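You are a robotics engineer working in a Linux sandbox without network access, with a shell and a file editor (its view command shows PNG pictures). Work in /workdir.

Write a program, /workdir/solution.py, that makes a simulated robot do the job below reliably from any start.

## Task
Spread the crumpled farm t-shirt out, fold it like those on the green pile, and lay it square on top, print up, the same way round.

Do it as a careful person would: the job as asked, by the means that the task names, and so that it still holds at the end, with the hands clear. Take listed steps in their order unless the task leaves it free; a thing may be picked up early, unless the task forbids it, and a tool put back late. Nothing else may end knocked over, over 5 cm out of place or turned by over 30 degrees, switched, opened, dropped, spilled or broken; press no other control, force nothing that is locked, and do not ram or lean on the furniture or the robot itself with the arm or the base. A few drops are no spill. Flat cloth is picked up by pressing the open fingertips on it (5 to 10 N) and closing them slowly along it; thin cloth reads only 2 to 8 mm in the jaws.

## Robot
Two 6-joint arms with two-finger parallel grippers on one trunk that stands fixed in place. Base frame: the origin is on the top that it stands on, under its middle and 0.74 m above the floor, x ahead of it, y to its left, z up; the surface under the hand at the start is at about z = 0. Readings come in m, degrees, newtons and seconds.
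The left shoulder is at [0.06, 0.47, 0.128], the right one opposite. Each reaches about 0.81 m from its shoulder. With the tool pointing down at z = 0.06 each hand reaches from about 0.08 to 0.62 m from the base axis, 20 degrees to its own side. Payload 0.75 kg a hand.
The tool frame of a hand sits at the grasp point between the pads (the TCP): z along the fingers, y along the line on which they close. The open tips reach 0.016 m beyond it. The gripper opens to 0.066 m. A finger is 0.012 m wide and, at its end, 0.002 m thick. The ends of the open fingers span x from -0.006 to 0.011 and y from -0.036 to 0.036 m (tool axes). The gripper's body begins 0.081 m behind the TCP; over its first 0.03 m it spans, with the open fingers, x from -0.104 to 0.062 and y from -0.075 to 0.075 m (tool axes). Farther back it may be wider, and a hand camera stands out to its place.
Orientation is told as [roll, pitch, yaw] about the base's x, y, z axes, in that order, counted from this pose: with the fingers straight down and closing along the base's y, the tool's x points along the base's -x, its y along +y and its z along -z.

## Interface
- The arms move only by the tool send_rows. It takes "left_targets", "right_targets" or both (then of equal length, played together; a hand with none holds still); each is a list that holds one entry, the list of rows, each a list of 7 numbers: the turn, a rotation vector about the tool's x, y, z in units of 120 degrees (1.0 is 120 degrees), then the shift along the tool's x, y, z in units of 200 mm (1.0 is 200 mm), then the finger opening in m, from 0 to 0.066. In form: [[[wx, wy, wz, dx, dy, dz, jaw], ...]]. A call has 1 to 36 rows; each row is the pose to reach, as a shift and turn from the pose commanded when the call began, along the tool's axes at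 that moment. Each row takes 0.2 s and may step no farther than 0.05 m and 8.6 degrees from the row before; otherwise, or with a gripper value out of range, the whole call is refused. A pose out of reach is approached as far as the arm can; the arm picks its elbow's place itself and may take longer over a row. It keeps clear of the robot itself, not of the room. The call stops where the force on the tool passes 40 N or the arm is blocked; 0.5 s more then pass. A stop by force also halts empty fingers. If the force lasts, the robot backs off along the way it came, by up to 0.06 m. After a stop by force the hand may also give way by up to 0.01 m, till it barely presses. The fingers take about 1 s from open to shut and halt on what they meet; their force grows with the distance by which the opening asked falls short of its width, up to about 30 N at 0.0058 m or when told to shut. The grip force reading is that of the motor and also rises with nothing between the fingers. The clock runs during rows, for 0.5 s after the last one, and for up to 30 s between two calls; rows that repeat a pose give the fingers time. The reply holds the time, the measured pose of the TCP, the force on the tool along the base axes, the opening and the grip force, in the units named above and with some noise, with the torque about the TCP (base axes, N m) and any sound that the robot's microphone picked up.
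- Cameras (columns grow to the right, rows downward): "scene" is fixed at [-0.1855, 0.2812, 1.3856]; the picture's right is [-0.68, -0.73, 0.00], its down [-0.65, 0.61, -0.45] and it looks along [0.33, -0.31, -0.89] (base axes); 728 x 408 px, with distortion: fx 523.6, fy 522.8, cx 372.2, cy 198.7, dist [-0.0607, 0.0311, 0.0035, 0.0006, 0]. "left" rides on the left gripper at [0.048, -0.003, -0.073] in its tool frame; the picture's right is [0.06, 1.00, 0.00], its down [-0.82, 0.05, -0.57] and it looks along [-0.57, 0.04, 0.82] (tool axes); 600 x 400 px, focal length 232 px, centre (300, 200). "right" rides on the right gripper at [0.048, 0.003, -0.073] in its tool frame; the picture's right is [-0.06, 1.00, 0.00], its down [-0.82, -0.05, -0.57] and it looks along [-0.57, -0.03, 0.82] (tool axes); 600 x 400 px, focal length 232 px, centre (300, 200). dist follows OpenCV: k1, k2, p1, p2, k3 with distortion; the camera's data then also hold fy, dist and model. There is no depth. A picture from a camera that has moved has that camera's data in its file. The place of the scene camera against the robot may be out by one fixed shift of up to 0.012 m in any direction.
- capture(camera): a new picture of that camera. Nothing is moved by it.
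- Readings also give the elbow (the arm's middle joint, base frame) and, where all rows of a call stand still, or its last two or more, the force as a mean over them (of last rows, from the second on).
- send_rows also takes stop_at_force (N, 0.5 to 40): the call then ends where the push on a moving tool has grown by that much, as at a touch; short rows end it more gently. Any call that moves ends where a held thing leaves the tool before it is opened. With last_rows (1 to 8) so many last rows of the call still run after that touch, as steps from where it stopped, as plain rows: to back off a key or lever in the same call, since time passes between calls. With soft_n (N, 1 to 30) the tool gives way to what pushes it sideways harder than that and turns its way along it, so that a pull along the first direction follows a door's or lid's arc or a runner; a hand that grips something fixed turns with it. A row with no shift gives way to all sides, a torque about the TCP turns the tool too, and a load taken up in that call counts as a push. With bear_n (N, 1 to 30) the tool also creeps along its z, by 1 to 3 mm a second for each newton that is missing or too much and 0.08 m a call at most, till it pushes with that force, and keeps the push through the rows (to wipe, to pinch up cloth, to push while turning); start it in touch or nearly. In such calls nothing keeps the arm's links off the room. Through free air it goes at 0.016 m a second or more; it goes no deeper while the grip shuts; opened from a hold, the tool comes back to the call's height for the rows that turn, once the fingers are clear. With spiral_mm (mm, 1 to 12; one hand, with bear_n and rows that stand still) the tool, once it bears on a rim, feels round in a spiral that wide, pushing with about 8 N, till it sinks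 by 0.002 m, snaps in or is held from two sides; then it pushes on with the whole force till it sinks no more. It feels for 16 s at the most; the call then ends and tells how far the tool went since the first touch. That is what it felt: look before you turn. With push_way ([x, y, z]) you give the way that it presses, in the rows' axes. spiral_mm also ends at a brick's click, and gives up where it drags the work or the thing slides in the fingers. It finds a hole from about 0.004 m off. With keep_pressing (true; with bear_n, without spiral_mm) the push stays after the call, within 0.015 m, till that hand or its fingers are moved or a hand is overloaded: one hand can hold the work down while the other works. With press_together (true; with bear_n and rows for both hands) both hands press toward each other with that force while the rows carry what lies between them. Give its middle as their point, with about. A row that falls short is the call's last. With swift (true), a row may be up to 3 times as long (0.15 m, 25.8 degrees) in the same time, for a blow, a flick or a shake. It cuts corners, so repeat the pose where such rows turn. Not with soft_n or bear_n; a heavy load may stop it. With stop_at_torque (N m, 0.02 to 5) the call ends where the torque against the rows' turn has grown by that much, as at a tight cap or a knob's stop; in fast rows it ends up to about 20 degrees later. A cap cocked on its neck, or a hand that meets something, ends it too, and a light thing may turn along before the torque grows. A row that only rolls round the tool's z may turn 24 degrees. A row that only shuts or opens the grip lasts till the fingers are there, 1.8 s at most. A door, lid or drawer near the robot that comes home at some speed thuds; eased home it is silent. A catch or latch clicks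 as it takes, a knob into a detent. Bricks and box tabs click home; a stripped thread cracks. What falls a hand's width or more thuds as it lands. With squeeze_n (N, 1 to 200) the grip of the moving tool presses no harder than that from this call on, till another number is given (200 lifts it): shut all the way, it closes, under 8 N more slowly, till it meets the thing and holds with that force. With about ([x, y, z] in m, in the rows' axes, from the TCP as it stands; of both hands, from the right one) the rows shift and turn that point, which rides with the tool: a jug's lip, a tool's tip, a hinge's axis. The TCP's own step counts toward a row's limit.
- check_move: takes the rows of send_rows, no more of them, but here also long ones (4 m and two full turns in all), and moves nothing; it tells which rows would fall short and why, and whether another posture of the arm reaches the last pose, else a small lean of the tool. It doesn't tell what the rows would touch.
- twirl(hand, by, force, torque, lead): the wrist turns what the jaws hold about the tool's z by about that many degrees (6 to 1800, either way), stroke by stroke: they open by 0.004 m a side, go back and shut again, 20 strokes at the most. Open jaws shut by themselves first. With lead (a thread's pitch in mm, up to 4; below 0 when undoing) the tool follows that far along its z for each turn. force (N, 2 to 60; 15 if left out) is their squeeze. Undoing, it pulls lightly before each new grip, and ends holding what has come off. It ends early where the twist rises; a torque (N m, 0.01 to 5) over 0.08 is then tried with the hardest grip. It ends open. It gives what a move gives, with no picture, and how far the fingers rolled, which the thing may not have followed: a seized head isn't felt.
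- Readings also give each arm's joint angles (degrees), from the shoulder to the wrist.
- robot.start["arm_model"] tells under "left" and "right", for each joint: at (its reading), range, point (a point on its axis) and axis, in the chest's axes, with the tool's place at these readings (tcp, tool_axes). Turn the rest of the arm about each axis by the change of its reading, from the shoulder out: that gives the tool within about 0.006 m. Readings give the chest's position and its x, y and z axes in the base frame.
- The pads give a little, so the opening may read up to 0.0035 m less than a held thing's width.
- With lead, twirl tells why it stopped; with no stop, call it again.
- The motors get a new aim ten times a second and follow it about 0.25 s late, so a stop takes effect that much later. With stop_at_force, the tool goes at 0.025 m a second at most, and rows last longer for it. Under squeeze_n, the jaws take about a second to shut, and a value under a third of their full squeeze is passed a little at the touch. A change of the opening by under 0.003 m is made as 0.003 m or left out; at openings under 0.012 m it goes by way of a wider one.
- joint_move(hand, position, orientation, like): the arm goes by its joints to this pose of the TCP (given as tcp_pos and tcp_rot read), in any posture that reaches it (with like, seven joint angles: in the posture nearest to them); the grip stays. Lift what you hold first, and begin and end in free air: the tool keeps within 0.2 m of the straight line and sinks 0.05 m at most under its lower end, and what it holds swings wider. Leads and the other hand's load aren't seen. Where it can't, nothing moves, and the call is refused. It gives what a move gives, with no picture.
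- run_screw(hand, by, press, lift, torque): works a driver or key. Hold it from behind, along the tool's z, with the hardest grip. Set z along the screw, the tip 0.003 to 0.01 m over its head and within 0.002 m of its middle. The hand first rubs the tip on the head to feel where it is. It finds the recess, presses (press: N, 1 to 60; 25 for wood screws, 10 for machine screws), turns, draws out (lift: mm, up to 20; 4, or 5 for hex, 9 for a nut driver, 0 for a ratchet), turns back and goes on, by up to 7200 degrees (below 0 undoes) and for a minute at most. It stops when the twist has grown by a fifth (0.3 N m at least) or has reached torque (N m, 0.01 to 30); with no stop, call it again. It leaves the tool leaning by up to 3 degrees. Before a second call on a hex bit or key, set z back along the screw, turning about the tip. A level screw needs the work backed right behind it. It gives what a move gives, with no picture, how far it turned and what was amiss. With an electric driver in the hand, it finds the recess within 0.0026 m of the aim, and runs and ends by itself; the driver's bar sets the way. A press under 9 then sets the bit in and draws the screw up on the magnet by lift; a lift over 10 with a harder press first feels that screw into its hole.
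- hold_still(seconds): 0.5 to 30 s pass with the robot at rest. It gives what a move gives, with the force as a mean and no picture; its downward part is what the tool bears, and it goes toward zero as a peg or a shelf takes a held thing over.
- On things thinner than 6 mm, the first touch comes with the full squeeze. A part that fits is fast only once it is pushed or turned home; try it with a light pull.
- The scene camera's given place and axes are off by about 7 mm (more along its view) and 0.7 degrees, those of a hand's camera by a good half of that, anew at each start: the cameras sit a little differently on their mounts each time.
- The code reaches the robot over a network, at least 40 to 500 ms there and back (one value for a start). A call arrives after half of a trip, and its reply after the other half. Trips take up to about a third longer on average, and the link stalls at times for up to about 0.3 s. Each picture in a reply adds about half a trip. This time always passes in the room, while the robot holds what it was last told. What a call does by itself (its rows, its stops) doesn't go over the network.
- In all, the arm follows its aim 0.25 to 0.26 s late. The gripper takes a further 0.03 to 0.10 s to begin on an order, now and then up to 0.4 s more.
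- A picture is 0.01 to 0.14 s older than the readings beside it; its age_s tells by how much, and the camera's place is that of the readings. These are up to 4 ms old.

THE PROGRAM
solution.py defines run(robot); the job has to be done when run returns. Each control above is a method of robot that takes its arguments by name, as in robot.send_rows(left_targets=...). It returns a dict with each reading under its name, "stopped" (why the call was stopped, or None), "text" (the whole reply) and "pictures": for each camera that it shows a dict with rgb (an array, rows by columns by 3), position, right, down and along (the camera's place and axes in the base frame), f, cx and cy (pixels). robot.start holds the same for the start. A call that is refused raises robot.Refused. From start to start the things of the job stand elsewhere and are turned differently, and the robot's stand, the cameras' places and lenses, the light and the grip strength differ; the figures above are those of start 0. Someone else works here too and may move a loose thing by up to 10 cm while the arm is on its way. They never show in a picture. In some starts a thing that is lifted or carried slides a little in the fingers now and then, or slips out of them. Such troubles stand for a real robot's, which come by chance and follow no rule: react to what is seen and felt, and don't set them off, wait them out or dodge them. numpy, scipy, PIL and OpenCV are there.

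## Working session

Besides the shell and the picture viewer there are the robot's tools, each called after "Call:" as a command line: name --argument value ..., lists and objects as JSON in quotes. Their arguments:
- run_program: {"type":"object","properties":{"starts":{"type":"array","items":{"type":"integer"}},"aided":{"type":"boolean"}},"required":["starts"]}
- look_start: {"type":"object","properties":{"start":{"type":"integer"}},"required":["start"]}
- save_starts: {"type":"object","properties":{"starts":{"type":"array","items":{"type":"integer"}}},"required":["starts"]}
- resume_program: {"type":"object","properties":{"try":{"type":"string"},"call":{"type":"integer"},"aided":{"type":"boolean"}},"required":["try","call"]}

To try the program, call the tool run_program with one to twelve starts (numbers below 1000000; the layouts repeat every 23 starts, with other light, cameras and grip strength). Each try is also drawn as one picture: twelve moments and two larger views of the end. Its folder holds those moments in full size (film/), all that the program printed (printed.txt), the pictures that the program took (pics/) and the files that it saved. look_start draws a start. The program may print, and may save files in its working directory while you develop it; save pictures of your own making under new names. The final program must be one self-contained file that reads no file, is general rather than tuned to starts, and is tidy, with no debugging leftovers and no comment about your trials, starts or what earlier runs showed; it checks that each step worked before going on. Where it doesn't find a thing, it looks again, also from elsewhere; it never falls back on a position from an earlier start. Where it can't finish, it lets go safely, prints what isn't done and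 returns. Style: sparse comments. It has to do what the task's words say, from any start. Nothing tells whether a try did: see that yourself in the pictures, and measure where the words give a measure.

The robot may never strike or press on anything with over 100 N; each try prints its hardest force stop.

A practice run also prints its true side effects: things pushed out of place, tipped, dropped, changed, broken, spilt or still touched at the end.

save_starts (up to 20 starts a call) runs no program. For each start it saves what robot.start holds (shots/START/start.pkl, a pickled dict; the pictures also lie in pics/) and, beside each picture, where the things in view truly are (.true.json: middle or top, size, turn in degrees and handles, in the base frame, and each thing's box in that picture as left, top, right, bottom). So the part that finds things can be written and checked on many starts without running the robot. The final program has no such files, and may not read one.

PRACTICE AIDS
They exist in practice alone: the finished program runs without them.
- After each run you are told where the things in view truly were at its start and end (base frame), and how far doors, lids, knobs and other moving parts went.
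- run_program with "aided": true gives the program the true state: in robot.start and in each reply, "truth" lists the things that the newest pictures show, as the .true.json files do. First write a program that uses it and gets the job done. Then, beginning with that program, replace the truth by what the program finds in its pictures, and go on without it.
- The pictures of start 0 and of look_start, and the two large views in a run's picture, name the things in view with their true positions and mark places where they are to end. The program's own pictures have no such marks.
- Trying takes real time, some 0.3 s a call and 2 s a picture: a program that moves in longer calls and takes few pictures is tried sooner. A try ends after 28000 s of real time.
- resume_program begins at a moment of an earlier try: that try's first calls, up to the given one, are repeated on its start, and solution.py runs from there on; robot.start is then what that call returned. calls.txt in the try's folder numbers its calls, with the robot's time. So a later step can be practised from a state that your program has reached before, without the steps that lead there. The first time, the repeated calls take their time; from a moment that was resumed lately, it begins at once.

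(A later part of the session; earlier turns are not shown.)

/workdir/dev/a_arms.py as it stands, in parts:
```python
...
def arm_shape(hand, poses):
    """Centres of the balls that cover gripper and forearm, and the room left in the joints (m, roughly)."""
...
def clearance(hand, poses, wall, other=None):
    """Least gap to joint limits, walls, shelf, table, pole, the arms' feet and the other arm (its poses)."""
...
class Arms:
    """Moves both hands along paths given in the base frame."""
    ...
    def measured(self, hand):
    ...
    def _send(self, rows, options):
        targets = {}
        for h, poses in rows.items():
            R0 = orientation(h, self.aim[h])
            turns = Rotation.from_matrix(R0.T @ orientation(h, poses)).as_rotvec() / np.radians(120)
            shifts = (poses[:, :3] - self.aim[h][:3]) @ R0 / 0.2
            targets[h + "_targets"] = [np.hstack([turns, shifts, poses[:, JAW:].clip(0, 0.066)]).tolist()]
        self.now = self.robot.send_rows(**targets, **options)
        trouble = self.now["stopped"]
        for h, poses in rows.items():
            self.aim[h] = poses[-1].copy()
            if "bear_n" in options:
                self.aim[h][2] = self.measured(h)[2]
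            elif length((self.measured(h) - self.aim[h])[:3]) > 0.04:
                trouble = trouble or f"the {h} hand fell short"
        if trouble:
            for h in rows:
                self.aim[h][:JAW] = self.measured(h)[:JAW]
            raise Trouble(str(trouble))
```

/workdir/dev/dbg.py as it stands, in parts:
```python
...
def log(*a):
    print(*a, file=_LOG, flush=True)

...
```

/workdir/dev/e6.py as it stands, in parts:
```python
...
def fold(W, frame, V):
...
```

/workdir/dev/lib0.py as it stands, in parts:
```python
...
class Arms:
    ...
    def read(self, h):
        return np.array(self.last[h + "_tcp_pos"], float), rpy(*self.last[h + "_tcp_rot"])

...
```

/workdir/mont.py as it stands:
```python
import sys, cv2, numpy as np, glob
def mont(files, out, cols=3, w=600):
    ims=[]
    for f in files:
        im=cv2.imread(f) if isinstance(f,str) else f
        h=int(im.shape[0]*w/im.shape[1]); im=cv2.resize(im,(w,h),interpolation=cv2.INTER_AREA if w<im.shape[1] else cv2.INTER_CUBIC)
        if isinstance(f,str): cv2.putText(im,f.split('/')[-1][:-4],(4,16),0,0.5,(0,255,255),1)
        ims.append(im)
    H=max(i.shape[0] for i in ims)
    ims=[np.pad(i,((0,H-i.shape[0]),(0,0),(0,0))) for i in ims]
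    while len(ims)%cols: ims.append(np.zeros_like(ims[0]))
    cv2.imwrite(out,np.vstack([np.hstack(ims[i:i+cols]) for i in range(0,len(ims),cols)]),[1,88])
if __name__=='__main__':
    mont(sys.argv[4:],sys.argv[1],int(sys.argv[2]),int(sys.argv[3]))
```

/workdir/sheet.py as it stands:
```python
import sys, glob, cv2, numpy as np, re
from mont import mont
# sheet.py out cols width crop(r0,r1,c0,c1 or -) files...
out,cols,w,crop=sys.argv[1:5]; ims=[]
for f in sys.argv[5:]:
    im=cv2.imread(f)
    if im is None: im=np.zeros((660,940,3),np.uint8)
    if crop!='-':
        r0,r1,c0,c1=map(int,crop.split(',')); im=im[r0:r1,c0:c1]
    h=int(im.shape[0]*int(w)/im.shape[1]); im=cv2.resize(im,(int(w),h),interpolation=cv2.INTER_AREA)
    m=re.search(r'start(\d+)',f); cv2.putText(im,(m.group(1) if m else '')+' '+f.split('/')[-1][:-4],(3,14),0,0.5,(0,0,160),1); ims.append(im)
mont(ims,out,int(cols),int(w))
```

```bash
cd /workdir && python3 sheet.py v/b.jpg 8 232 20,660,140,740 $(for s in 0 1 2 3 4 5 6 9 10 13 15 17; do f=$(ls runs/013_start$s/s*_flat.jpg runs/013_start$s/s*_laid.jpg | sort | tail -1); echo $f; (ls runs/013_start$s/s*_fold.jpg 2>/dev/null; echo n; echo n; echo n; echo n; echo n; echo n) | head -6;  ls runs/013_start$s/s*_half.jpg 2>/dev/null| tail -1 | grep . || echo n; done) 2>/dev/null; for s in 0 1 2 3 4 5 6 9 10 13 15 17; do echo "== $s $(grep -h 'HEMGAP\|^state\|trouble\|MISSED' runs/013_start$s/log.txt | cut -c1-32 | tr -s ' ' | tr '\n' ';')"; done
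```

```text
== 0 state 0.13 199 0.0 None 0;state 0.61 221 0.92 [ True False; MISSED;state 0.62 209 0.94 [ True True; HEMGAP 0.314 3.45;state 0.95 176 0.96 [ True True;
== 1 state 0.15 246 0.0 None 0;state 0.51 210 0.9 [False True ;state 0.64 145 0.91 [False True;state 0.6 152 0.92 [ True True ; HEMGAP 0.311 2.65;state 0.92 183 0.94 [ True True;
== 2 state 0.08 200 0.0 None 0;state 0.71 215 0.92 [ True False;state 0.6 149 0.93 [ True True ;state 0.61 152 0.93 [ True True;state 0.62 148 0.93 [ True True; HEMGAP 0.291 3.75;
== 3 state 0.11 180 0.0 None 0;state 0.46 229 0.82 [ True False;state 0.62 209 0.94 [ True True; HEMGAP 0.325 2.85;state 0.94 184 0.95 [ True True;
== 4 state 0.15 193 0.0 None 0;state 0.61 223 0.94 [ True False;state 0.62 152 0.94 [ True True; HEMGAP 0.297 3.25;state 0.95 179 0.95 [ True True;
== 5 state 0.1 191 0.0 None 0;state 0.65 214 0.93 [ True False;state 0.62 172 0.94 [ True True; HEMGAP 0.317 5.44999999999999;state 0.95 179 0.96 [ True True;trouble stopped in row 6 (right ;
== 6 state 0.16 97 0.0 None 0;state 0.52 212 0.86 [ True False;state 0.62 214 0.9 [ True True ; HEMGAP 0.319 2.65;state 0.92 179 0.94 [ True True; MISSED;
== 9 state 0.16 261 0.0 None 0;state 0.56 222 0.91 [ True False;state 0.61 153 0.93 [ True True; HEMGAP 0.319 3.5;state 0.9 175 0.92 [ True True ;
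== 10 state 0.11 175 0.0 None 0;state 0.67 221 0.94 [ True False;state 0.64 208 0.95 [ True True;state 0.63 207 0.98 [ True True;state 0.64 207 0.97 [ True True; MISSED; HEMGAP 0.305 4.69999999999999;
== 13 state 0.04 246 0.0 None 0;state 0.55 220 0.88 [ True False; MISSED;state 0.63 205 0.95 [ True True; HEMGAP 0.323 3.05;state 0.96 176 0.96 [ True True;trouble stopped in row 7 (right ;
== 15 state 0.11 159 0.0 None 0;state 0.75 222 0.92 [ True False;state 0.62 204 0.95 [ True True; HEMGAP 0.295 3.75;state 0.95 179 0.97 [ True True;trouble stopped in row 6 (right ; MISSED; MISSED;trouble the fingers did not catc;
== 17 state 0.11 162 0.0 None 0;state 0.53 228 0.89 [ True False;state 0.59 213 0.9 [ True True ; HEMGAP 0.309 3.45;state 0.91 178 0.92 [ True True;ls: cannot access 'runs/013_start2/s*_flat.jpg': No such file or directory
ls: cannot access 'runs/013_start10/s*_flat.jpg': No such file or directory
```

View /workdir/v/b.jpg

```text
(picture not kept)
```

```bash
cd /workdir && python3 sheet.py v/a.jpg 5 372 40,640,200,700 $(for n in fold lifted half; do for s in 0 1 4 5 13; do ls runs/013_start$s/s*_$n.jpg | tail -1; done; done); for s in 0 1 4 5 13; do echo == $s; grep "PROFILE" runs/013_start$s/log.txt | sed 's/PROFILE//; s/\[.*\]//' | tr -s ' ' | tr '\n' ';'; echo; sed -n '/^STRIP/,/^PACKET/p' runs/013_start$s/log.txt | grep "STRIP\|sight\|LIFTED\|PACKET" | tr -s ' ' | tr '\n' ';'; echo;  sed -n '/^STRIP/,/^PACKET/p' runs/013_start$s/log.txt | grep send_rows | tail -8 | head -6 | sed -E 's/wall=[0-9]* stop=None//; s/\[.bear.*squeeze_n.\]/B/; s/ r=\[[^]]*\]//g; s/send_rows//' | cut -c1-200; done
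```

```text
== 0
 held 1 174.8 78 136 87 72 74 61 73; fold_sleeve 1 175.1 75 137 91 74 75 81 82; fold_hem 1 175.5 47 63 78 83 87 88 88; held -1 177.0 109 130 88 79 69 nan nan; fold_sleeve -1 176.4 99 136 91 80 77 84 82; fold_hem -1 174.1 68 73 81 82 82 85 84; strip 1 174.1 48 63 77 82 87 88 88;
STRIP [0.302 0.154] -7.6 [0.41 0.168] -0.21 0.204; sight left [ 0.002 -0.02 ] [ 0.01 -0.004] 0.97 912.0; sight right [-0.008 -0.034] [0.004 0.014] 0.99 146.0; sight right [-0.004 -0.02 ] [ 0.002 -0.012] 0.95 953.0; sight left [ 0.012 -0.024] [-0.006 0.01 ] 0.99 1084.0;LIFTED 0.166 71 0.172 [ 0.093 -0.049];PACKET [0.405 0.167] -13.7 [0.205 0.189];
#106  t=220.6  [] | l p=[0.1573, 0.2319, 0.0644] F=[0.0, -0.6, 1.2] w=0.0349 g=0.1 
#108  t=221.9  [] | l p=[0.1535, 0.24, 0.0273] F=[0.3, -0.8, 2.4] w=0.0349 g=0.1 
#109  t=225.5  B | l p=[0.1513, 0.2251, 0.0196] F=[0.4, 3.8, 7.3] w=0.0034 g=30.0 
#110  t=229.4  [] | l p=[0.2548, 0.2143, 0.2349] F=[-0.9, -1.1, -2.7] w=0.0033 g=30.3 | r p=[0.2293, 0.0663, 0.2471] F=[-2.1, -6.4, -3.8] w=0.0022 g=7.6 
#112  t=233.8  [] | l p=[0.4739, 0.2001, 0.0627] F=[-3.3, 1.0, 1.8] w=0.0032 g=30.1 | r p=[0.447, 0.0635, 0.0567] F=[-4.7, -6.5, 1.0] w=0.0022 g=6.9 
#113  t=234.9  [] | l p=[0.4888, 0.2032, 0.0431] F=[-4.4, 1.5, 1.0] w=0.0032 g=30.0 | r p=[0.4538, 0.0622, 0.0414] F=[-4.9, -5.8, 1.3] w=0.0022 g=7.0 
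== 1
 held 1 181.7 77 85 87 88 84 79 73; fold_sleeve 1 181.0 77 87 88 89 85 78 73; fold_hem 1 181.0 77 87 88 89 84 78 73; held -1 181.9 111 142 97 84 84 77 nan; fold_sleeve -1 181.2 96 149 103 83 84 87 86; fold_hem -1 180.8 57 75 83 84 89 89 88; strip 1 180.8 79 87 88 89 84 78 73;
STRIP [0.328 0.126] -2.1 [0.423 0.167] -0.223 0.213; sight left [-0.008 -0.004] [0.006 0.002] 0.95 970.0; sight right [-0.018 0.01 ] [ 0.008 -0.004] 0.99 1061.0; sight right [-0.01 0.006] [0.004 0.004] 0.99 685.0; sight left [-0.002 -0.002] [-0.002 0.008] 0.99 963.0;LIFTED 0.148 81 0.142 [ 0.058 -0.077];PACKET [0.391 0.101] -6.0 [0.214 0.204];
#122  t=247.0  [] | l p=[0.1465, 0.2076, 0.0616] F=[0.0, -0.5, 1.1] w=0.0352 g=0.0 
#124  t=248.1  [] | l p=[0.1451, 0.2167, 0.0252] F=[-0.6, -0.8, 0.2] w=0.0352 g=0.0 
#125  t=251.7  B | l p=[0.1455, 0.2014, 0.0198] F=[-0.2, 4.6, 6.7] w=0.003 g=33.0 
#126  t=255.4  [] | l p=[0.2441, 0.1962, 0.2354] F=[0.0, -0.5, -2.4] w=0.0026 g=33.3 | r p=[0.2369, 0.0636, 0.2476] F=[-2.8, -6.6, -2.5] w=0.003 g=32.7 
#128  t=259.6  [] | l p=[0.4493, 0.1745, 0.0612] F=[-3.8, 2.8, -0.4] w=0.0026 g=32.9 | r p=[0.4406, 0.0404, 0.0576] F=[-3.5, -5.6, 0.0] w=0.003 g=32.8 
#129  t=260.8  [] | l p=[0.4624, 0.1754, 0.0426] F=[-4.4, 2.7, 0.8] w=0.0026 g=33.2 | r p=[0.4514, 0.0529, 0.0422] F=[-4.9, -5.4, 0.4] w=0.003 g=32.8 
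== 4
 held 1 178.0 75 146 119 96 70 58 70; fold_sleeve 1 177.8 73 146 118 95 67 62 61; fold_hem 1 177.9 84 86 77 76 72 68 64; held -1 178.1 150 120 98 95 94 95 71; held -1 178.8 148 116 96 93 93 95 75; held -1 180.0 146 114 94 90 90 94 78; held -1 181.0 145 117 94 90 89 92 73; fold_sleeve -1 182.1 146 117 96 93 94 95 95; fold_hem -1 181.7 72 81 91 92 94 95 95; strip 1 181.7 86 88 76 75 71 68 64;
STRIP [0.351 0.141] -2.5 [0.413 0.164] -0.214 0.207; sight left [-0.006 -0.008] [ 0.01 -0.006] 0.95 805.0; sight right [-0.004 -0.014] [0.002 0.002] 0.98 784.0; sight right [-0.002 -0.012] [ 0.002 -0.002] 0.99 768.0; sight left [ 0.004 -0.014] [-0.006 0. ] 0.99 765.0;LIFTED 0.17 50 0.185 [ 0.083 -0.09 ];PACKET [0.464 0.132] -8.1 [0.219 0.184];
#108  t=216.6  [] | l p=[0.1899, 0.2129, 0.063] F=[0.9, -0.2, 1.5] w=0.036 g=0.0 
#110  t=217.7  [] | l p=[0.1808, 0.2123, 0.0239] F=[0.8, -0.9, 1.9] w=0.036 g=0.1 
#111  t=221.3  B | l p=[0.1808, 0.1986, 0.0206] F=[-0.5, 4.1, 5.8] w=0.0036 g=32.8 
#112  t=225.1  [] | l p=[0.2958, 0.1983, 0.2372] F=[0.1, 1.0, -3.1] w=0.0033 g=32.6 | r p=[0.2919, 0.0577, 0.2479] F=[-3.8, -7.3, -3.4] w=0.0018 g=33.3 
#114  t=229.2  [] | l p=[0.5223, 0.187, 0.0626] F=[-4.0, 2.6, 0.0] w=0.0033 g=33.5 | r p=[0.5173, 0.0444, 0.0571] F=[-4.9, -7.1, -0.6] w=0.0018 g=32.7 
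#115  t=230.2  [] | l p=[0.5355, 0.1836, 0.0429] F=[-5.7, 2.4, 1.1] w=0.0033 g=33.1 | r p=[0.5221, 0.0503, 0.0402] F=[-7.5, -7.9, -0.6] w=0.0018 g=32.7 
== 5
 held 1 178.6 93 106 81 77 78 81 82; fold_sleeve 1 178.3 92 110 82 78 80 82 83; fold_hem 1 178.3 52 84 86 87 87 86 85; held -1 178.5 108 137 89 88 89 nan nan; fold_sleeve -1 178.3 107 138 91 90 90 93 92; fold_hem -1 178.3 112 92 92 92 91 93 94; strip 1 178.3 53 82 85 87 86 86 85;
STRIP [0.31 0.148] -1.5 [0.414 0.178] -0.211 0.209; sight left [-0.004 0.016] [0.002 0.002] 0.96 1181.0; sight right [-0.006 0.002] [-0.01 0. ] 0.96 738.0; sight right [-0.016 0.002] [ 0.014 -0.004] 0.98 748.0; sight left [-0.002 0.018] [-0.01 -0.018] 0.99 538.0;LIFTED 0.158 60 0.144 [ 0.094 -0.072];PACKET [0.382 0.172] -3.7 [0.211 0.239];
#102  t=227.9  [] | l p=[0.1412, 0.2619, 0.0629] F=[0.9, -1.2, 2.1] w=0.0351 g=0.0 
#104  t=229.2  [] | l p=[0.1333, 0.2427, 0.0243] F=[0.5, -1.4, 1.4] w=0.0351 g=0.0 
#105  t=232.9  B | l p=[0.133, 0.2278, 0.0193] F=[1.5, 3.3, 6.4] w=0.0042 g=25.1 
#106  t=236.4  [] | l p=[0.2299, 0.2354, 0.2373] F=[-0.7, -0.4, -2.0] w=0.0039 g=24.8 | r p=[0.2305, 0.0703, 0.247] F=[-2.8, -6.3, -4.6] w=0.0036 g=24.8 
#108  t=240.4  [] | l p=[0.4327, 0.2503, 0.0618] F=[-3.5, 1.2, 1.1] w=0.0038 g=25.1 | r p=[0.4186, 0.0746, 0.0571] F=[-4.6, -7.7, -0.5] w=0.0035 g=25.2 
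#109  t=241.5  [] | l p=[0.4486, 0.2501, 0.0438] F=[-3.7, 1.3, 0.9] w=0.0038 g=24.3 | r p=[0.4319, 0.0806, 0.0403] F=[-6.1, -7.8, 0.0] w=0.0035 g=25.0 
== 13
 held 1 176.3 98 134 96 83 80 79 74; fold_sleeve 1 176.2 99 136 97 83 81 79 74; fold_hem 1 176.4 60 72 88 89 86 82 74; held -1 176.4 114 124 78 78 82 nan 90; fold_sleeve -1 176.5 113 125 79 79 82 88 91; fold_hem -1 176.6 71 75 78 80 83 89 92; strip 1 176.6 58 75 88 89 86 83 74;
STRIP [0.293 0.15 ] -6.7 [0.417 0.167] -0.213 0.21; sight left [-0.018 -0.014] [ 0.012 -0.002] 0.97 1073.0; sight right [-0.016 -0.02 ] [ 0.008 -0.002] 0.98 388.0; sight right [-0.008 -0.022] [-0.004 -0.002] 0.98 1035.0; sight left [-0.006 -0.016] [-0.014 0. ] 0.98 892.0;LIFTED 0.178 130 0.173 [ 0.085 -0.05 ];PACKET [0.384 0.156] -6.4 [0.204 0.196];
#107  t=239.8  [] | l p=[0.118, 0.2382, 0.0638] F=[0.2, 0.3, 1.6] w=0.0355 g=0.2 
#109  t=241.1  [] | l p=[0.1134, 0.2362, 0.0266] F=[0.2, -1.1, 1.0] w=0.0355 g=0.0 
#110  t=244.7  B | l p=[0.1123, 0.2196, 0.0172] F=[0.8, 2.8, 5.6] w=0.0037 g=26.5 
#111  t=248.7  [] | l p=[0.2281, 0.2118, 0.2394] F=[-1.7, 1.4, -1.4] w=0.0033 g=25.7 | r p=[0.228, 0.0697, 0.2392] F=[1.7, 7.9, 2.2] w=0.003 g=25.4 
#113  t=252.8  [] | l p=[0.4404, 0.2025, 0.062] F=[-2.4, 1.9, 0.3] w=0.0033 g=25.9 | r p=[0.4359, 0.0547, 0.0581] F=[-4.1, -6.5, -0.2] w=0.003 g=26.2 
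#114  t=253.8  [] | l p=[0.4582, 0.1991, 0.0445] F=[-3.5, 2.2, 0.4] w=0.0033 g=26.5 | r p=[0.4433, 0.0602, 0.0405] F=[-4.3, -6.6, -0.3] w=0.003 g=26.3 
```

View /workdir/v/a.jpg

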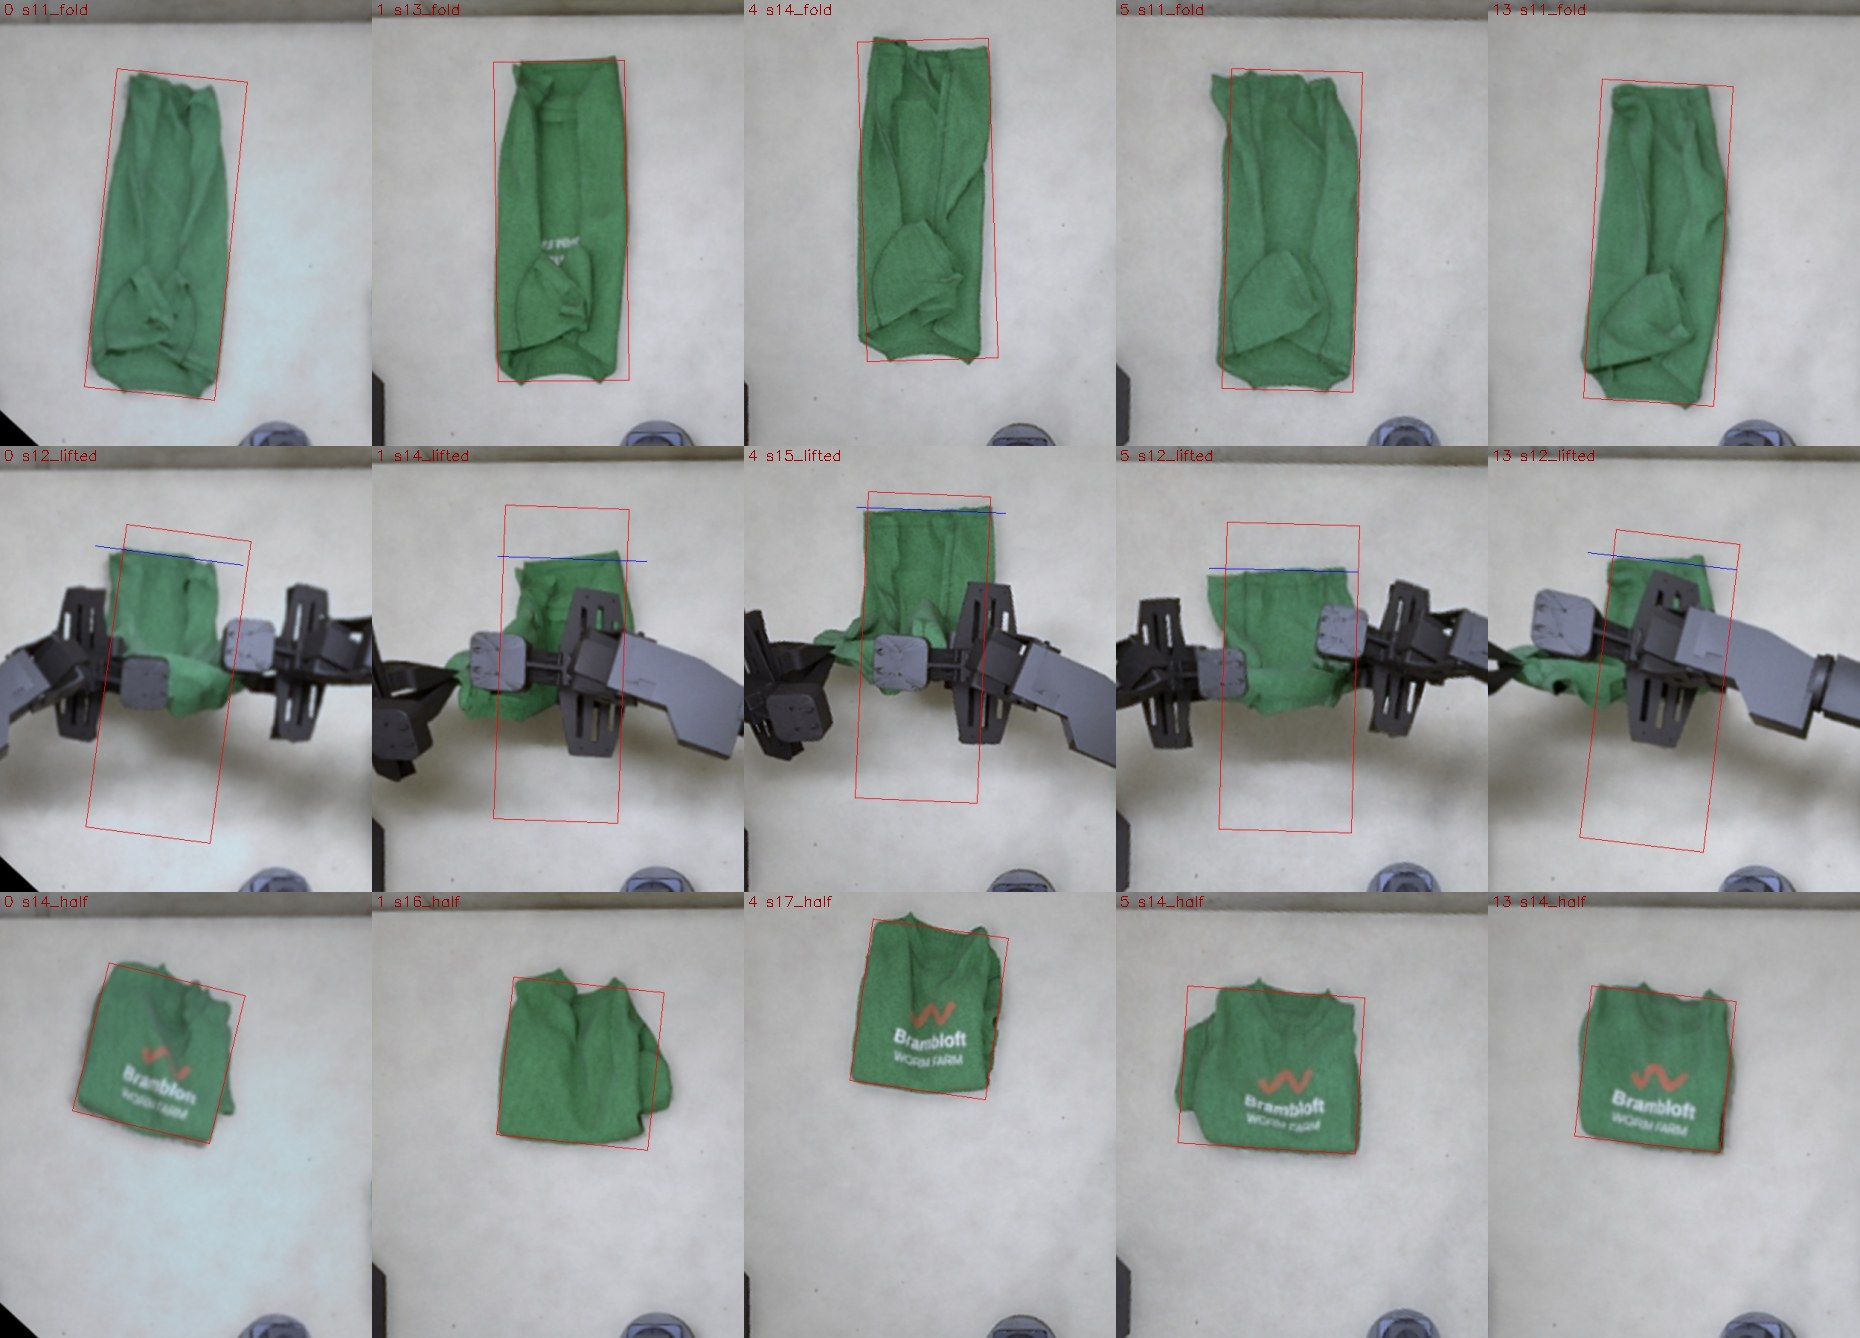

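```bash
cd /workdir && python3 - <<'EOF'
import cv2,glob,numpy as np
from mont import mont
ims=[]
for s in (6,9,13,15,17):
    d=f'runs/012_start{s}'
    for pat in ('s*_half.jpg','t_hang.jpg','t_over.jpg','s*_done.jpg'):
        f=sorted(glob.glob(d+'/'+pat))
        im=cv2.imread(f[-1]) if f else np.zeros((660,940,3),np.uint8)
        im=im[100:660,200:940] if pat[0]=='s' or not f else im[60:340,200:570]
        im=cv2.resize(im,(444,336),interpolation=cv2.INTER_CUBIC); cv2.putText(im,f'{s} {pat}',(3,14),0,0.5,(0,0,200),1); ims.append(im)
mont(ims,'v/a.jpg',4,444)
EOF
```

```text
(no output)
```

View /workdir/v/a.jpg

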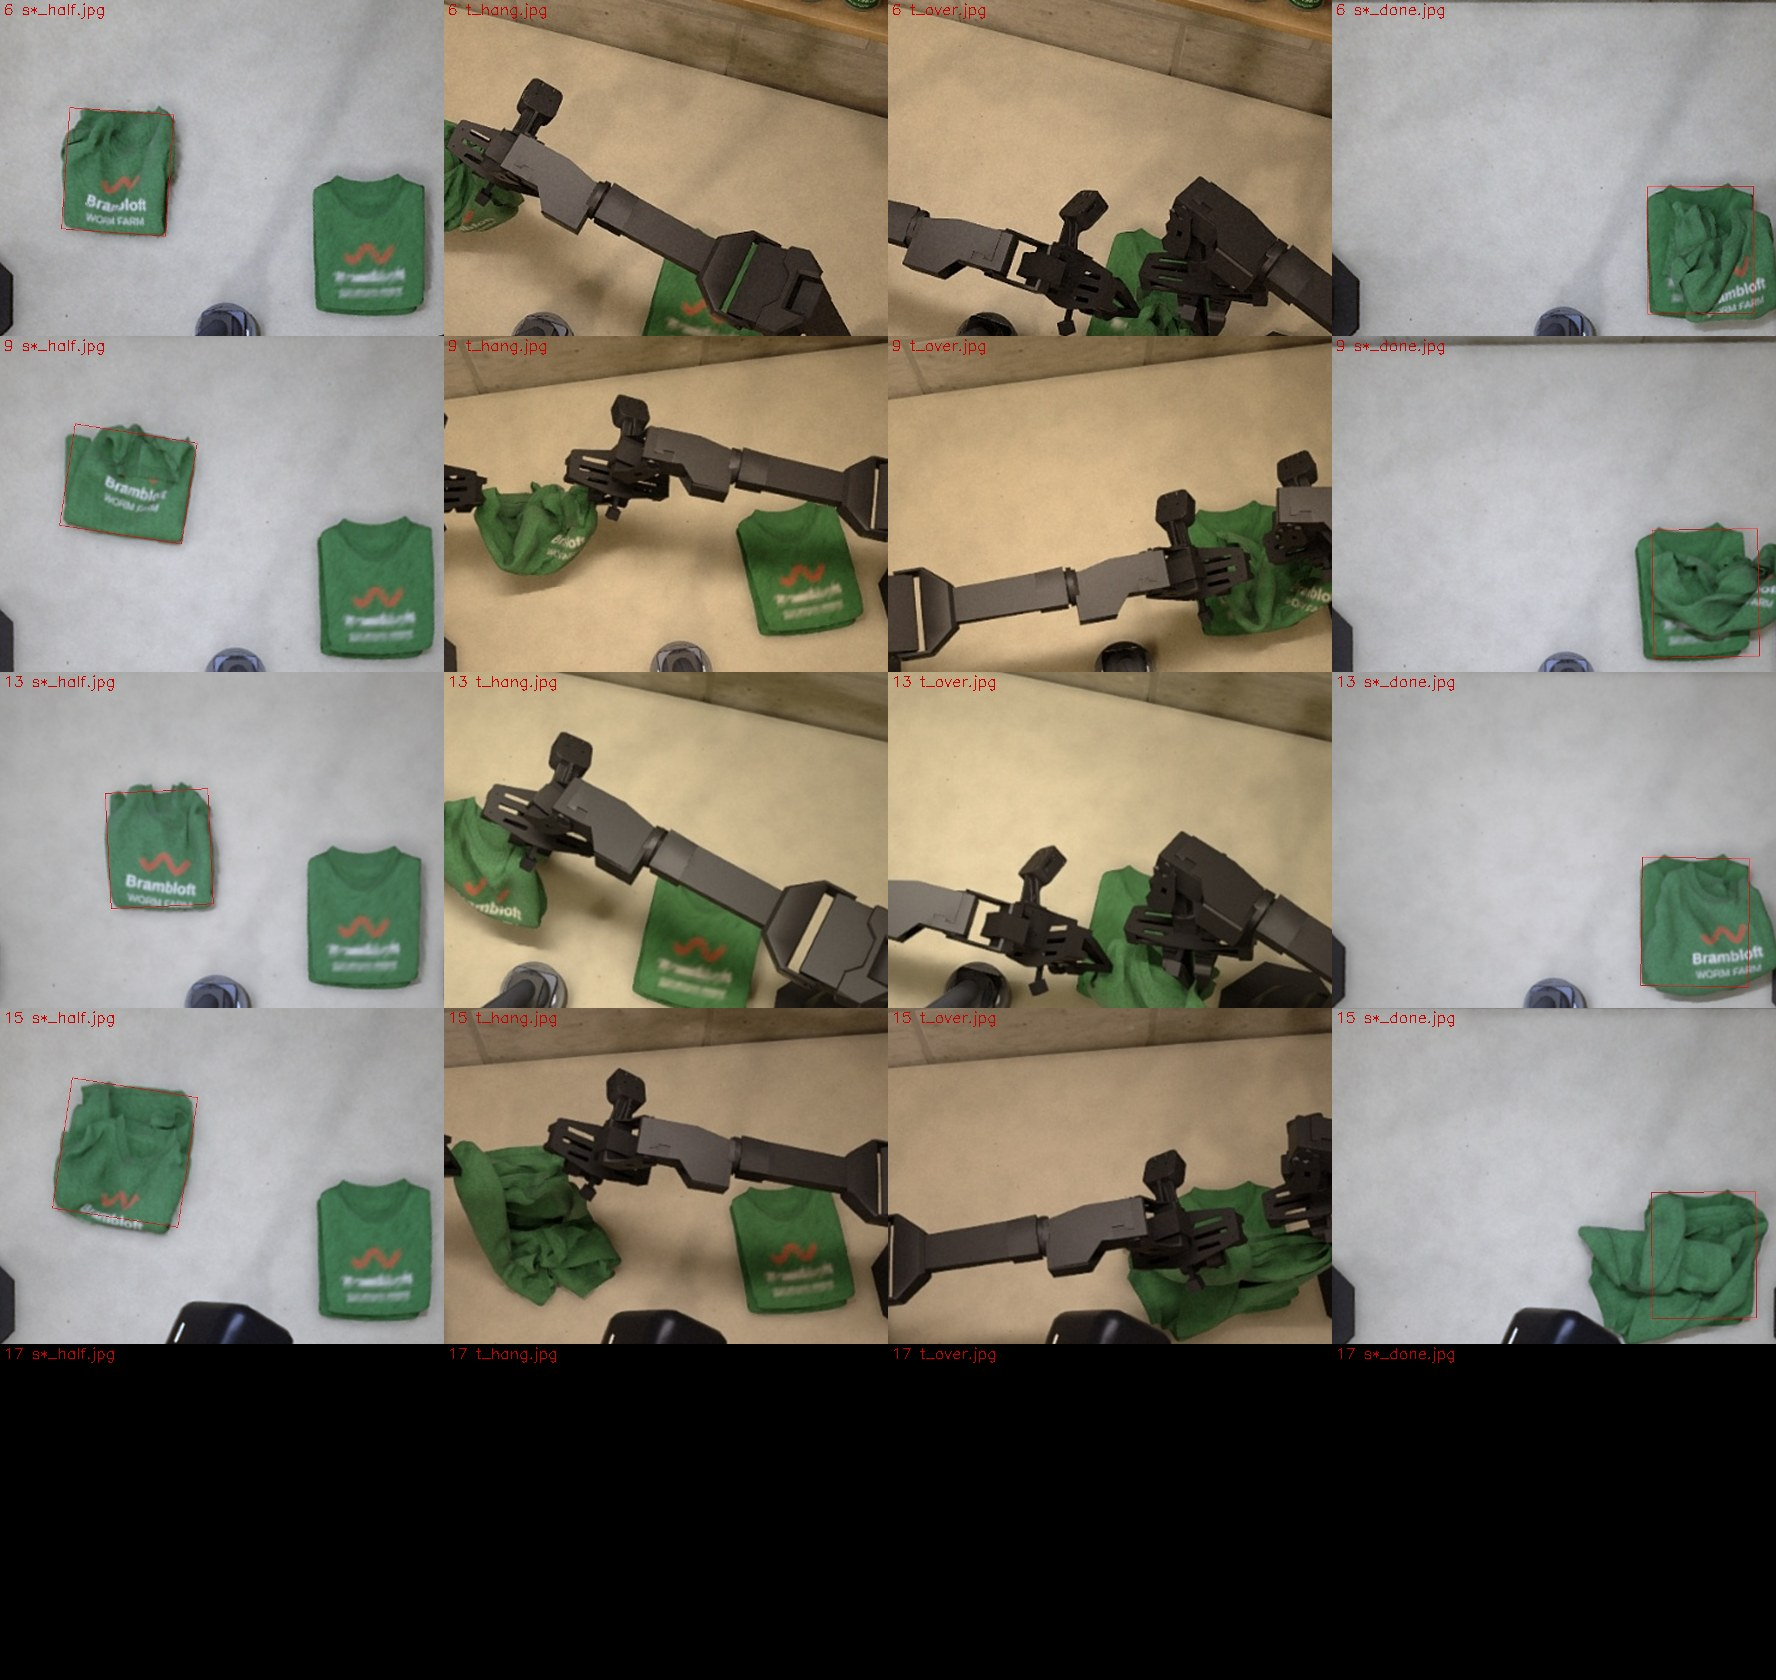

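```bash
cd /workdir
for s in 2 10 1; do grep "^state\|^err" runs/013_start$s/log.txt | tr -s ' ' | tr '\n' ';'; echo; done; for s in 0 1 3 4 5 6 9 13 15 17; do echo -n "$s: "; grep "   sleeve \|PROFILE fold_sleeve" runs/013_start$s/log.txt | sed -E 's/PROFILE fold_sleeve -?1 \[.*\] [0-9.]+/->/' | tr -s ' ' | tr '\n' ' '; echo; done; python3 sheet.py v/a.jpg 6 310 40,660,100,760 runs/013_start2/s0[3-6]*laid.jpg runs/013_start10/s0[4-5]*laid.jpg $(for s in 0 1 5 13 15 17; do ls runs/013_start$s/s*_held.jpg | tail -1; done)
```

```text
state 0.08 200 0.0 None 0;state 0.71 215 0.92 [ True False True True] 0;err [0.01 0.139 0.012 0.031] False;state 0.6 149 0.93 [ True True True True] 0;err [0.291 0.011 0.018 0.027] False;state 0.61 152 0.93 [ True True True True] 0;err [0.322 0.018 0.025 0.023] False;state 0.62 148 0.93 [ True True True True] 0;err [0.032 0.005 0.021 0.045] True;
state 0.11 175 0.0 None 0;state 0.67 221 0.94 [ True False True True] 0;err [0.011 0.106 0.008 0.036] False;state 0.64 208 0.95 [ True True True True] 0;err [0.04 0.014 0.012 0.007] False;state 0.63 207 0.98 [ True True True True] 0;err [0.037 0.008 0.023 0.022] False;state 0.64 207 0.97 [ True True True True] 0;err [0.018 0.007 0.01 0.008] True;
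state 0.15 246 0.0 None 0;state 0.51 210 0.9 [False True True False] 0;err [0.037 0.018 0.063 0.032] True;state 0.64 145 0.91 [False True True True] 183;err [0.099 0.006 0.005 0.012] False;state 0.6 152 0.92 [ True True True True] 0;err [0.037 0.01 0.031 0.02 ] True;state 0.92 183 0.94 [ True True True False] 199;
0:  sleeve 1 [0.334 0.226]  -> 75 137 91 74 75 81 82  sleeve -1 [ 0.338 -0.223]  -> 99 136 91 80 77 84 82 
1:  sleeve 1 [0.338 0.201]  -> 77 87 88 89 85 78 73  sleeve -1 [ 0.326 -0.239]  -> 96 149 103 83 84 87 86 
3:  sleeve 1 [0.305 0.233]  -> 56 86 90 91 93 91 82  sleeve -1 [ 0.316 -0.229]  -> 96 95 95 92 88 88 85 
4:  sleeve 1 [0.351 0.203]  -> 73 146 118 95 67 62 61  sleeve -1 [ 0.327 -0.238]  -> 146 117 96 93 94 95 95 
5:  sleeve 1 [0.328 0.241]  -> 92 110 82 78 80 82 83  sleeve -1 [ 0.325 -0.237]  -> 107 138 91 90 90 93 92 
6:  sleeve 1 [0.31 0.2 ]  -> 71 83 87 89 88 87 89  sleeve -1 [ 0.298 -0.226]  -> 101 99 95 91 88 86 80 
9:  sleeve 1 [0.31 0.245]  -> 52 72 65 67 73 74 74  sleeve -1 [ 0.324 -0.194]  -> 108 104 102 99 96 93 91 
13:  sleeve 1 [0.331 0.244]  -> 99 136 97 83 81 79 74  sleeve -1 [ 0.33 -0.24]  -> 113 125 79 79 82 88 91 
15:  sleeve 1 [0.298 0.229]  -> 100 97 92 88 87 83 76  sleeve -1 [ 0.301 -0.231]  -> 79 107 101 98 96 96 94 
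17:  sleeve 1 [0.299 0.241]  -> 82 88 88 92 92 89 87  sleeve -1 [ 0.282 -0.213]  -> 81 107 106 106 104 103 92 
```

View /workdir/v/a.jpg

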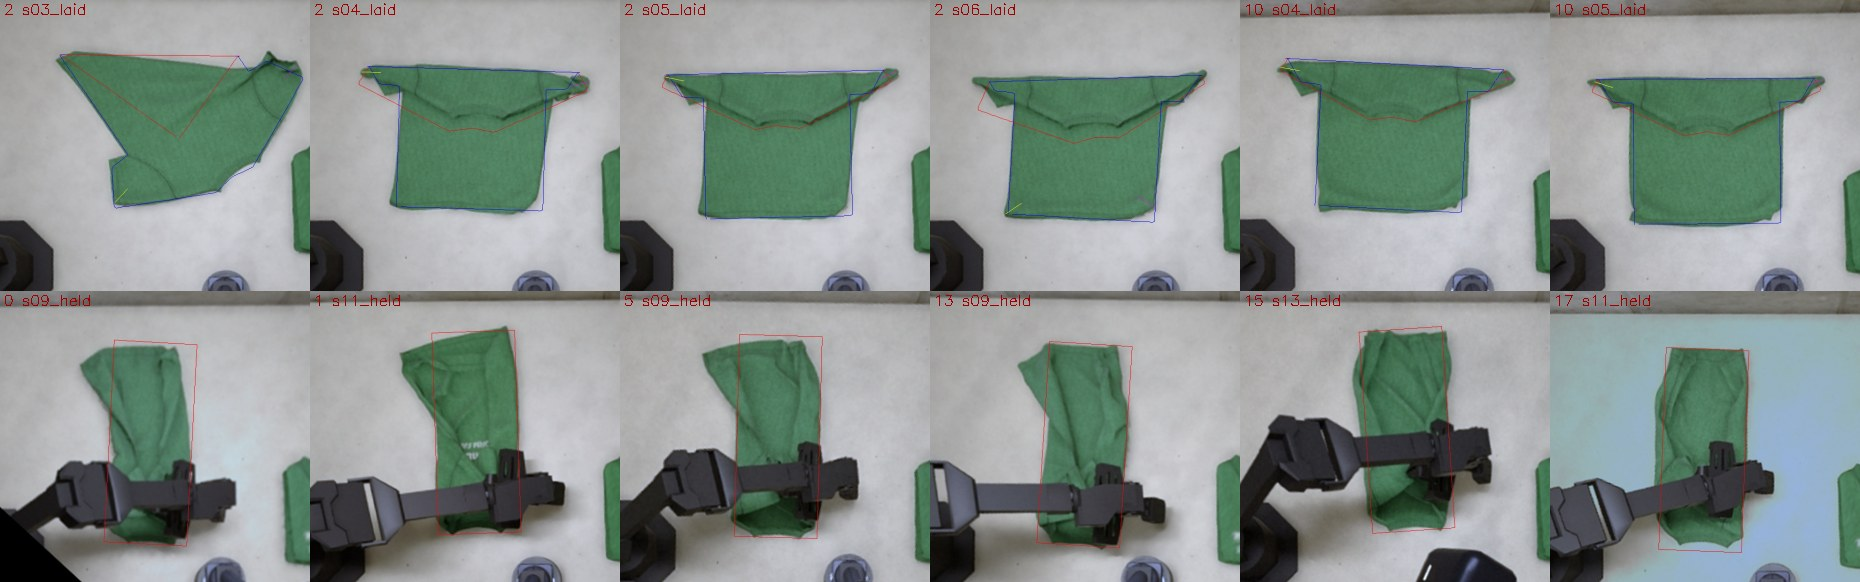

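```bash
cd /workdir && cat > /tmp/corners.py <<'EOF'
import sys,re,ast,numpy as np
run=sys.argv[1]
for s in sys.argv[2:]:
    L=open(f'/workdir/runs/{run}_start{s}/log.txt').read().split('\n')
    def truth(i,step=-1):
        while ' pic scene ' not in L[i]: i+=step
        t=ast.literal_eval(L[i][L[i].index('('):]); return np.array(t[0]+[t[1]]),t[3]
    def frame(l):
        v=[float(x) for x in re.findall(r'-?\d+\.?\d*',l)]; a=np.radians(v[2]); return np.array(v[:2]),np.array([[np.cos(a),np.sin(a)],[-np.sin(a),np.cos(a)]]),v[3:5]
    for i,l in enumerate(L):
        if l.startswith(('STRIP','LIFTED','PACKET')):
            if not l.startswith('LIFTED'): o,R,size=frame(l)
            C,top=truth(i); n=C[4]; uv=(C[:,:2]-o)@R.T
            print(s,l[:6],size if l[0]!='L' else '', ' '.join(f"{nm}({1000*u:.0f},{1000*v:.0f},{1000*z:.0f})" for nm,(u,v),z in zip(['h0','h1','s0','s1','n'],uv,C[:,2])),top)
EOF
python3 /tmp/corners.py 013 0 1 4 5 13 3 6; ls runs/013_start5/film; ls runs/013_start5/pics | tail -22 | tr '\n' ' '
```

```text
0 STRIP  [0.41, 0.168] h0(198,56,35) h1(194,-42,37) s0(-140,-36,20) s1(-118,-10,46) n(-201,-35,2) 0.05
0 LIFTED  h0(155,79,29) h1(156,-48,37) s0(-18,-103,127) s1(0,44,122) n(-96,-29,184) 0.244
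0 PACKET [0.205, 0.189] h0(62,65,12) h1(68,-82,9) s0(-38,-136,4) s1(29,42,19) n(107,-40,5) 0.049
1 STRIP  [0.423, 0.167] h0(152,-48,21) h1(181,56,27) s0(-134,-21,43) s1(-151,7,10) n(-215,-2,2) 0.047
1 LIFTED  h0(87,-58,20) h1(107,50,26) s0(23,13,137) s1(-23,-123,114) n(-121,-1,194) 0.246
1 PACKET [0.214, 0.204] h0(31,-32,17) h1(34,66,18) s0(0,38,17) s1(-40,-117,1) n(87,14,2) 0.046
4 STRIP  [0.413, 0.164] h0(198,56,29) h1(194,-35,16) s0(-149,-13,19) s1(-106,-63,31) n(-207,-27,2) 0.036
4 LIFTED  h0(160,64,29) h1(176,-40,14) s0(20,-18,114) s1(12,38,105) n(-90,-19,207) 0.255
4 PACKET [0.219, 0.184] h0(54,71,19) h1(69,-37,8) s0(-33,-102,12) s1(-2,38,13) n(109,-18,2) 0.047
5 STRIP  [0.414, 0.178] h0(201,69,20) h1(191,-28,21) s0(-127,21,18) s1(-121,-32,25) n(-215,-4,2) 0.036
5 LIFTED  h0(126,72,21) h1(130,-31,25) s0(-18,-40,108) s1(-12,69,123) n(-119,1,227) 0.257
5 PACKET [0.211, 0.239] h0(61,50,14) h1(57,-53,15) s0(-6,-87,18) s1(-6,94,1) n(101,-12,2) 0.044
13 STRIP  [0.417, 0.167] h0(152,61,33) h1(179,-21,25) s0(-127,-17,21) s1(-130,-69,28) n(-213,-27,2) 0.039
13 LIFTED  h0(113,63,33) h1(146,-19,25) s0(38,-60,97) s1(7,39,119) n(-98,-28,214) 0.243
13 PACKET [0.204, 0.196] h0(39,49,17) h1(61,-27,16) s0(-19,-58,14) s1(1,49,20) n(89,-30,2) 0.048
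3 STRIP  [0.415, 0.181] h0(218,46,19) h1(204,-48,23) s0(-103,17,17) s1(-108,-23,38) n(-186,-10,4) 0.043
3 LIFTED  h0(156,61,13) h1(156,-64,20) s0(26,-31,100) s1(22,61,116) n(-86,-15,202) 0.251
3 PACKET [0.224, 0.233] h0(92,36,10) h1(74,-95,12) s0(36,-52,5) s1(41,92,6) n(141,-28,2) 0.043
6 STRIP  [0.42, 0.176] h0(192,31,9) h1(155,-38,24) s0(-126,24,15) s1(-103,-18,41) n(-212,-1,2) 0.049
6 LIFTED  h0(149,26,9) h1(119,-51,28) s0(21,-60,126) s1(-15,75,121) n(-81,-1,221) 0.249
6 PACKET [0.21, 0.216] h0(72,15,7) h1(47,-64,12) s0(-4,-63,10) s1(6,100,1) n(107,-23,2) 0.057
00_0s.png
01_13s.png
02_45s.png
03_63s.png
04_87s.png
05_130s.png
06_149s.png
07_190s.png
08_219s.png
09_247s.png
10_276s.png
11_285s.png
141_right.json 141_right.png 146_left.json 146_left.png 150_left.json 150_left.png 151_right.json 151_right.png 153_scene.json 153_scene.png 155_scene.json 155_scene.png 157_scene.json 157_scene.png 159_scene.json 159_scene.png 160_left.json 160_left.png 161_right.json 161_right.png 165_scene.json 165_scene.png 
```

```bash
cd /workdir && cat > /tmp/blk.py <<'EOF'
import sys,re; sys.path.insert(0,'/workdir/dev'); sys.path.insert(0,'/workdir')
from fake import *
def par(h,p,r):
    a=S.Arms.__new__(S.Arms); a.now={h+'_tcp_pos':p,h+'_tcp_rot':r,h+'_grip_width':0}; return a.measured(h)
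for s in (0,1,3,5,6,9,13,15,17):
    L=open(f'/workdir/runs/013_start{s}/log.txt').read().split('\n'); i=[k for k,l in enumerate(L) if 'SEEN there' in l][0]
    for l in L[i-2:i+7]:
        m=re.search(r'\| r p=(\[.*?\]) r=(\[.*?\])',l)
        if m:
            P=par('right',eval(m[1]),eval(m[2])); c,room=S.arm_shape('right',P)
            if P[0]<0.2: print(s,'STOP' if 'stop=None' not in l else '    ',P[:6].round(3),'elbow',c[-1].round(3),'clear',S.clearance('right',P,0.6).round(3))
EOF
python3 /tmp/blk.py
```

```text
0      [  0.075  -0.296   0.066   0.483 -18.848  -2.492] elbow [ 0.06  -0.472  0.434] clear 0.044
0      [  0.069  -0.304   0.102   0.532 -19.338  -1.601] elbow [ 0.059 -0.502  0.432] clear 0.018
0      [  0.067  -0.304   0.151   0.571 -26.678  -1.125] elbow [ 0.059 -0.495  0.433] clear 0.025
1      [  0.064  -0.3     0.066   0.575 -14.621   4.894] elbow [ 0.058 -0.494  0.433] clear 0.026
1      [  0.06   -0.316   0.102   0.534 -15.186   5.473] elbow [ 0.055 -0.531  0.427] clear -0.011
1      [  0.058  -0.315   0.153   0.814 -26.543  11.359] elbow [ 0.055 -0.505  0.432] clear 0.015
3      [  0.052  -0.326   0.063   0.371 -18.773  -1.068] elbow [ 0.062 -0.501  0.432] clear 0.014
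3      [  0.051  -0.337   0.101   0.205 -19.602  -1.046] elbow [ 0.066 -0.536  0.426] clear -0.016
3      [ 5.0000e-02 -3.3800e-01  1.5400e-01 -3.1000e-02 -3.4827e+01 -8.3500e-01] elbow [ 0.063 -0.501  0.432] clear 0.016
5      [  0.061  -0.331   0.065  -0.212 -21.795  -1.172] elbow [ 0.06  -0.495  0.433] clear 0.015
5 STOP [  0.059  -0.338   0.064  -0.376 -22.313  -1.138] elbow [ 0.061 -0.499  0.432] clear 0.009
5      [  0.059  -0.327   0.116  -0.308 -23.214  -1.206] elbow [ 0.061 -0.518  0.43 ] clear 0.002
6      [  0.092  -0.334   0.068  -0.14  -25.309  -2.302] elbow [ 0.058 -0.481  0.434] clear 0.022
6      [  0.086  -0.348   0.102  -0.099 -27.068  -1.383] elbow [ 0.052 -0.513  0.431] clear 0.007
6      [  0.087  -0.347   0.153  -0.248 -46.307  -1.64 ] elbow [ 0.061 -0.463  0.434] clear 0.012
9      [  0.072  -0.296   0.066   0.833 -18.995  -2.042] elbow [ 0.06  -0.472  0.434] clear 0.044
9      [  0.067  -0.305   0.101   0.783 -19.56   -1.249] elbow [ 0.059 -0.502  0.432] clear 0.018
9      [  0.066  -0.304   0.15    0.747 -26.674  -1.187] elbow [ 0.059 -0.496  0.433] clear 0.024
13      [  0.093  -0.32    0.07   -1.061 -17.333  -2.572] elbow [ 0.054 -0.502  0.432] clear 0.018
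13 STOP [  0.087  -0.333   0.097  -0.408 -19.471  -1.977] elbow [ 0.051 -0.526  0.428] clear -0.006
13 STOP [  0.089  -0.326   0.14   -0.422 -22.449  -2.394] elbow [ 0.051 -0.527  0.428] clear -0.007
15      [ 8.1000e-02 -3.3300e-01  6.6000e-02 -9.0000e-03 -2.5695e+01 -1.2020e+00] elbow [ 0.059 -0.479  0.434] clear 0.021
15 STOP [  0.08   -0.341   0.067   0.05  -25.853  -1.626] elbow [ 0.058 -0.488  0.433] clear 0.013
15      [  0.082  -0.33    0.119  -0.235 -26.553  -1.597] elbow [ 0.055 -0.508  0.431] clear 0.012
17      [  0.087  -0.332   0.065   0.87  -22.515  -1.165] elbow [ 0.056 -0.49   0.433] clear 0.019
17      [  0.085  -0.344   0.101   0.946 -23.627  -1.252] elbow [ 0.051 -0.524  0.429] clear -0.004
17      [  0.085  -0.343   0.153   0.925 -38.209  -1.26 ] elbow [ 0.056 -0.49   0.433] clear 0.014
```

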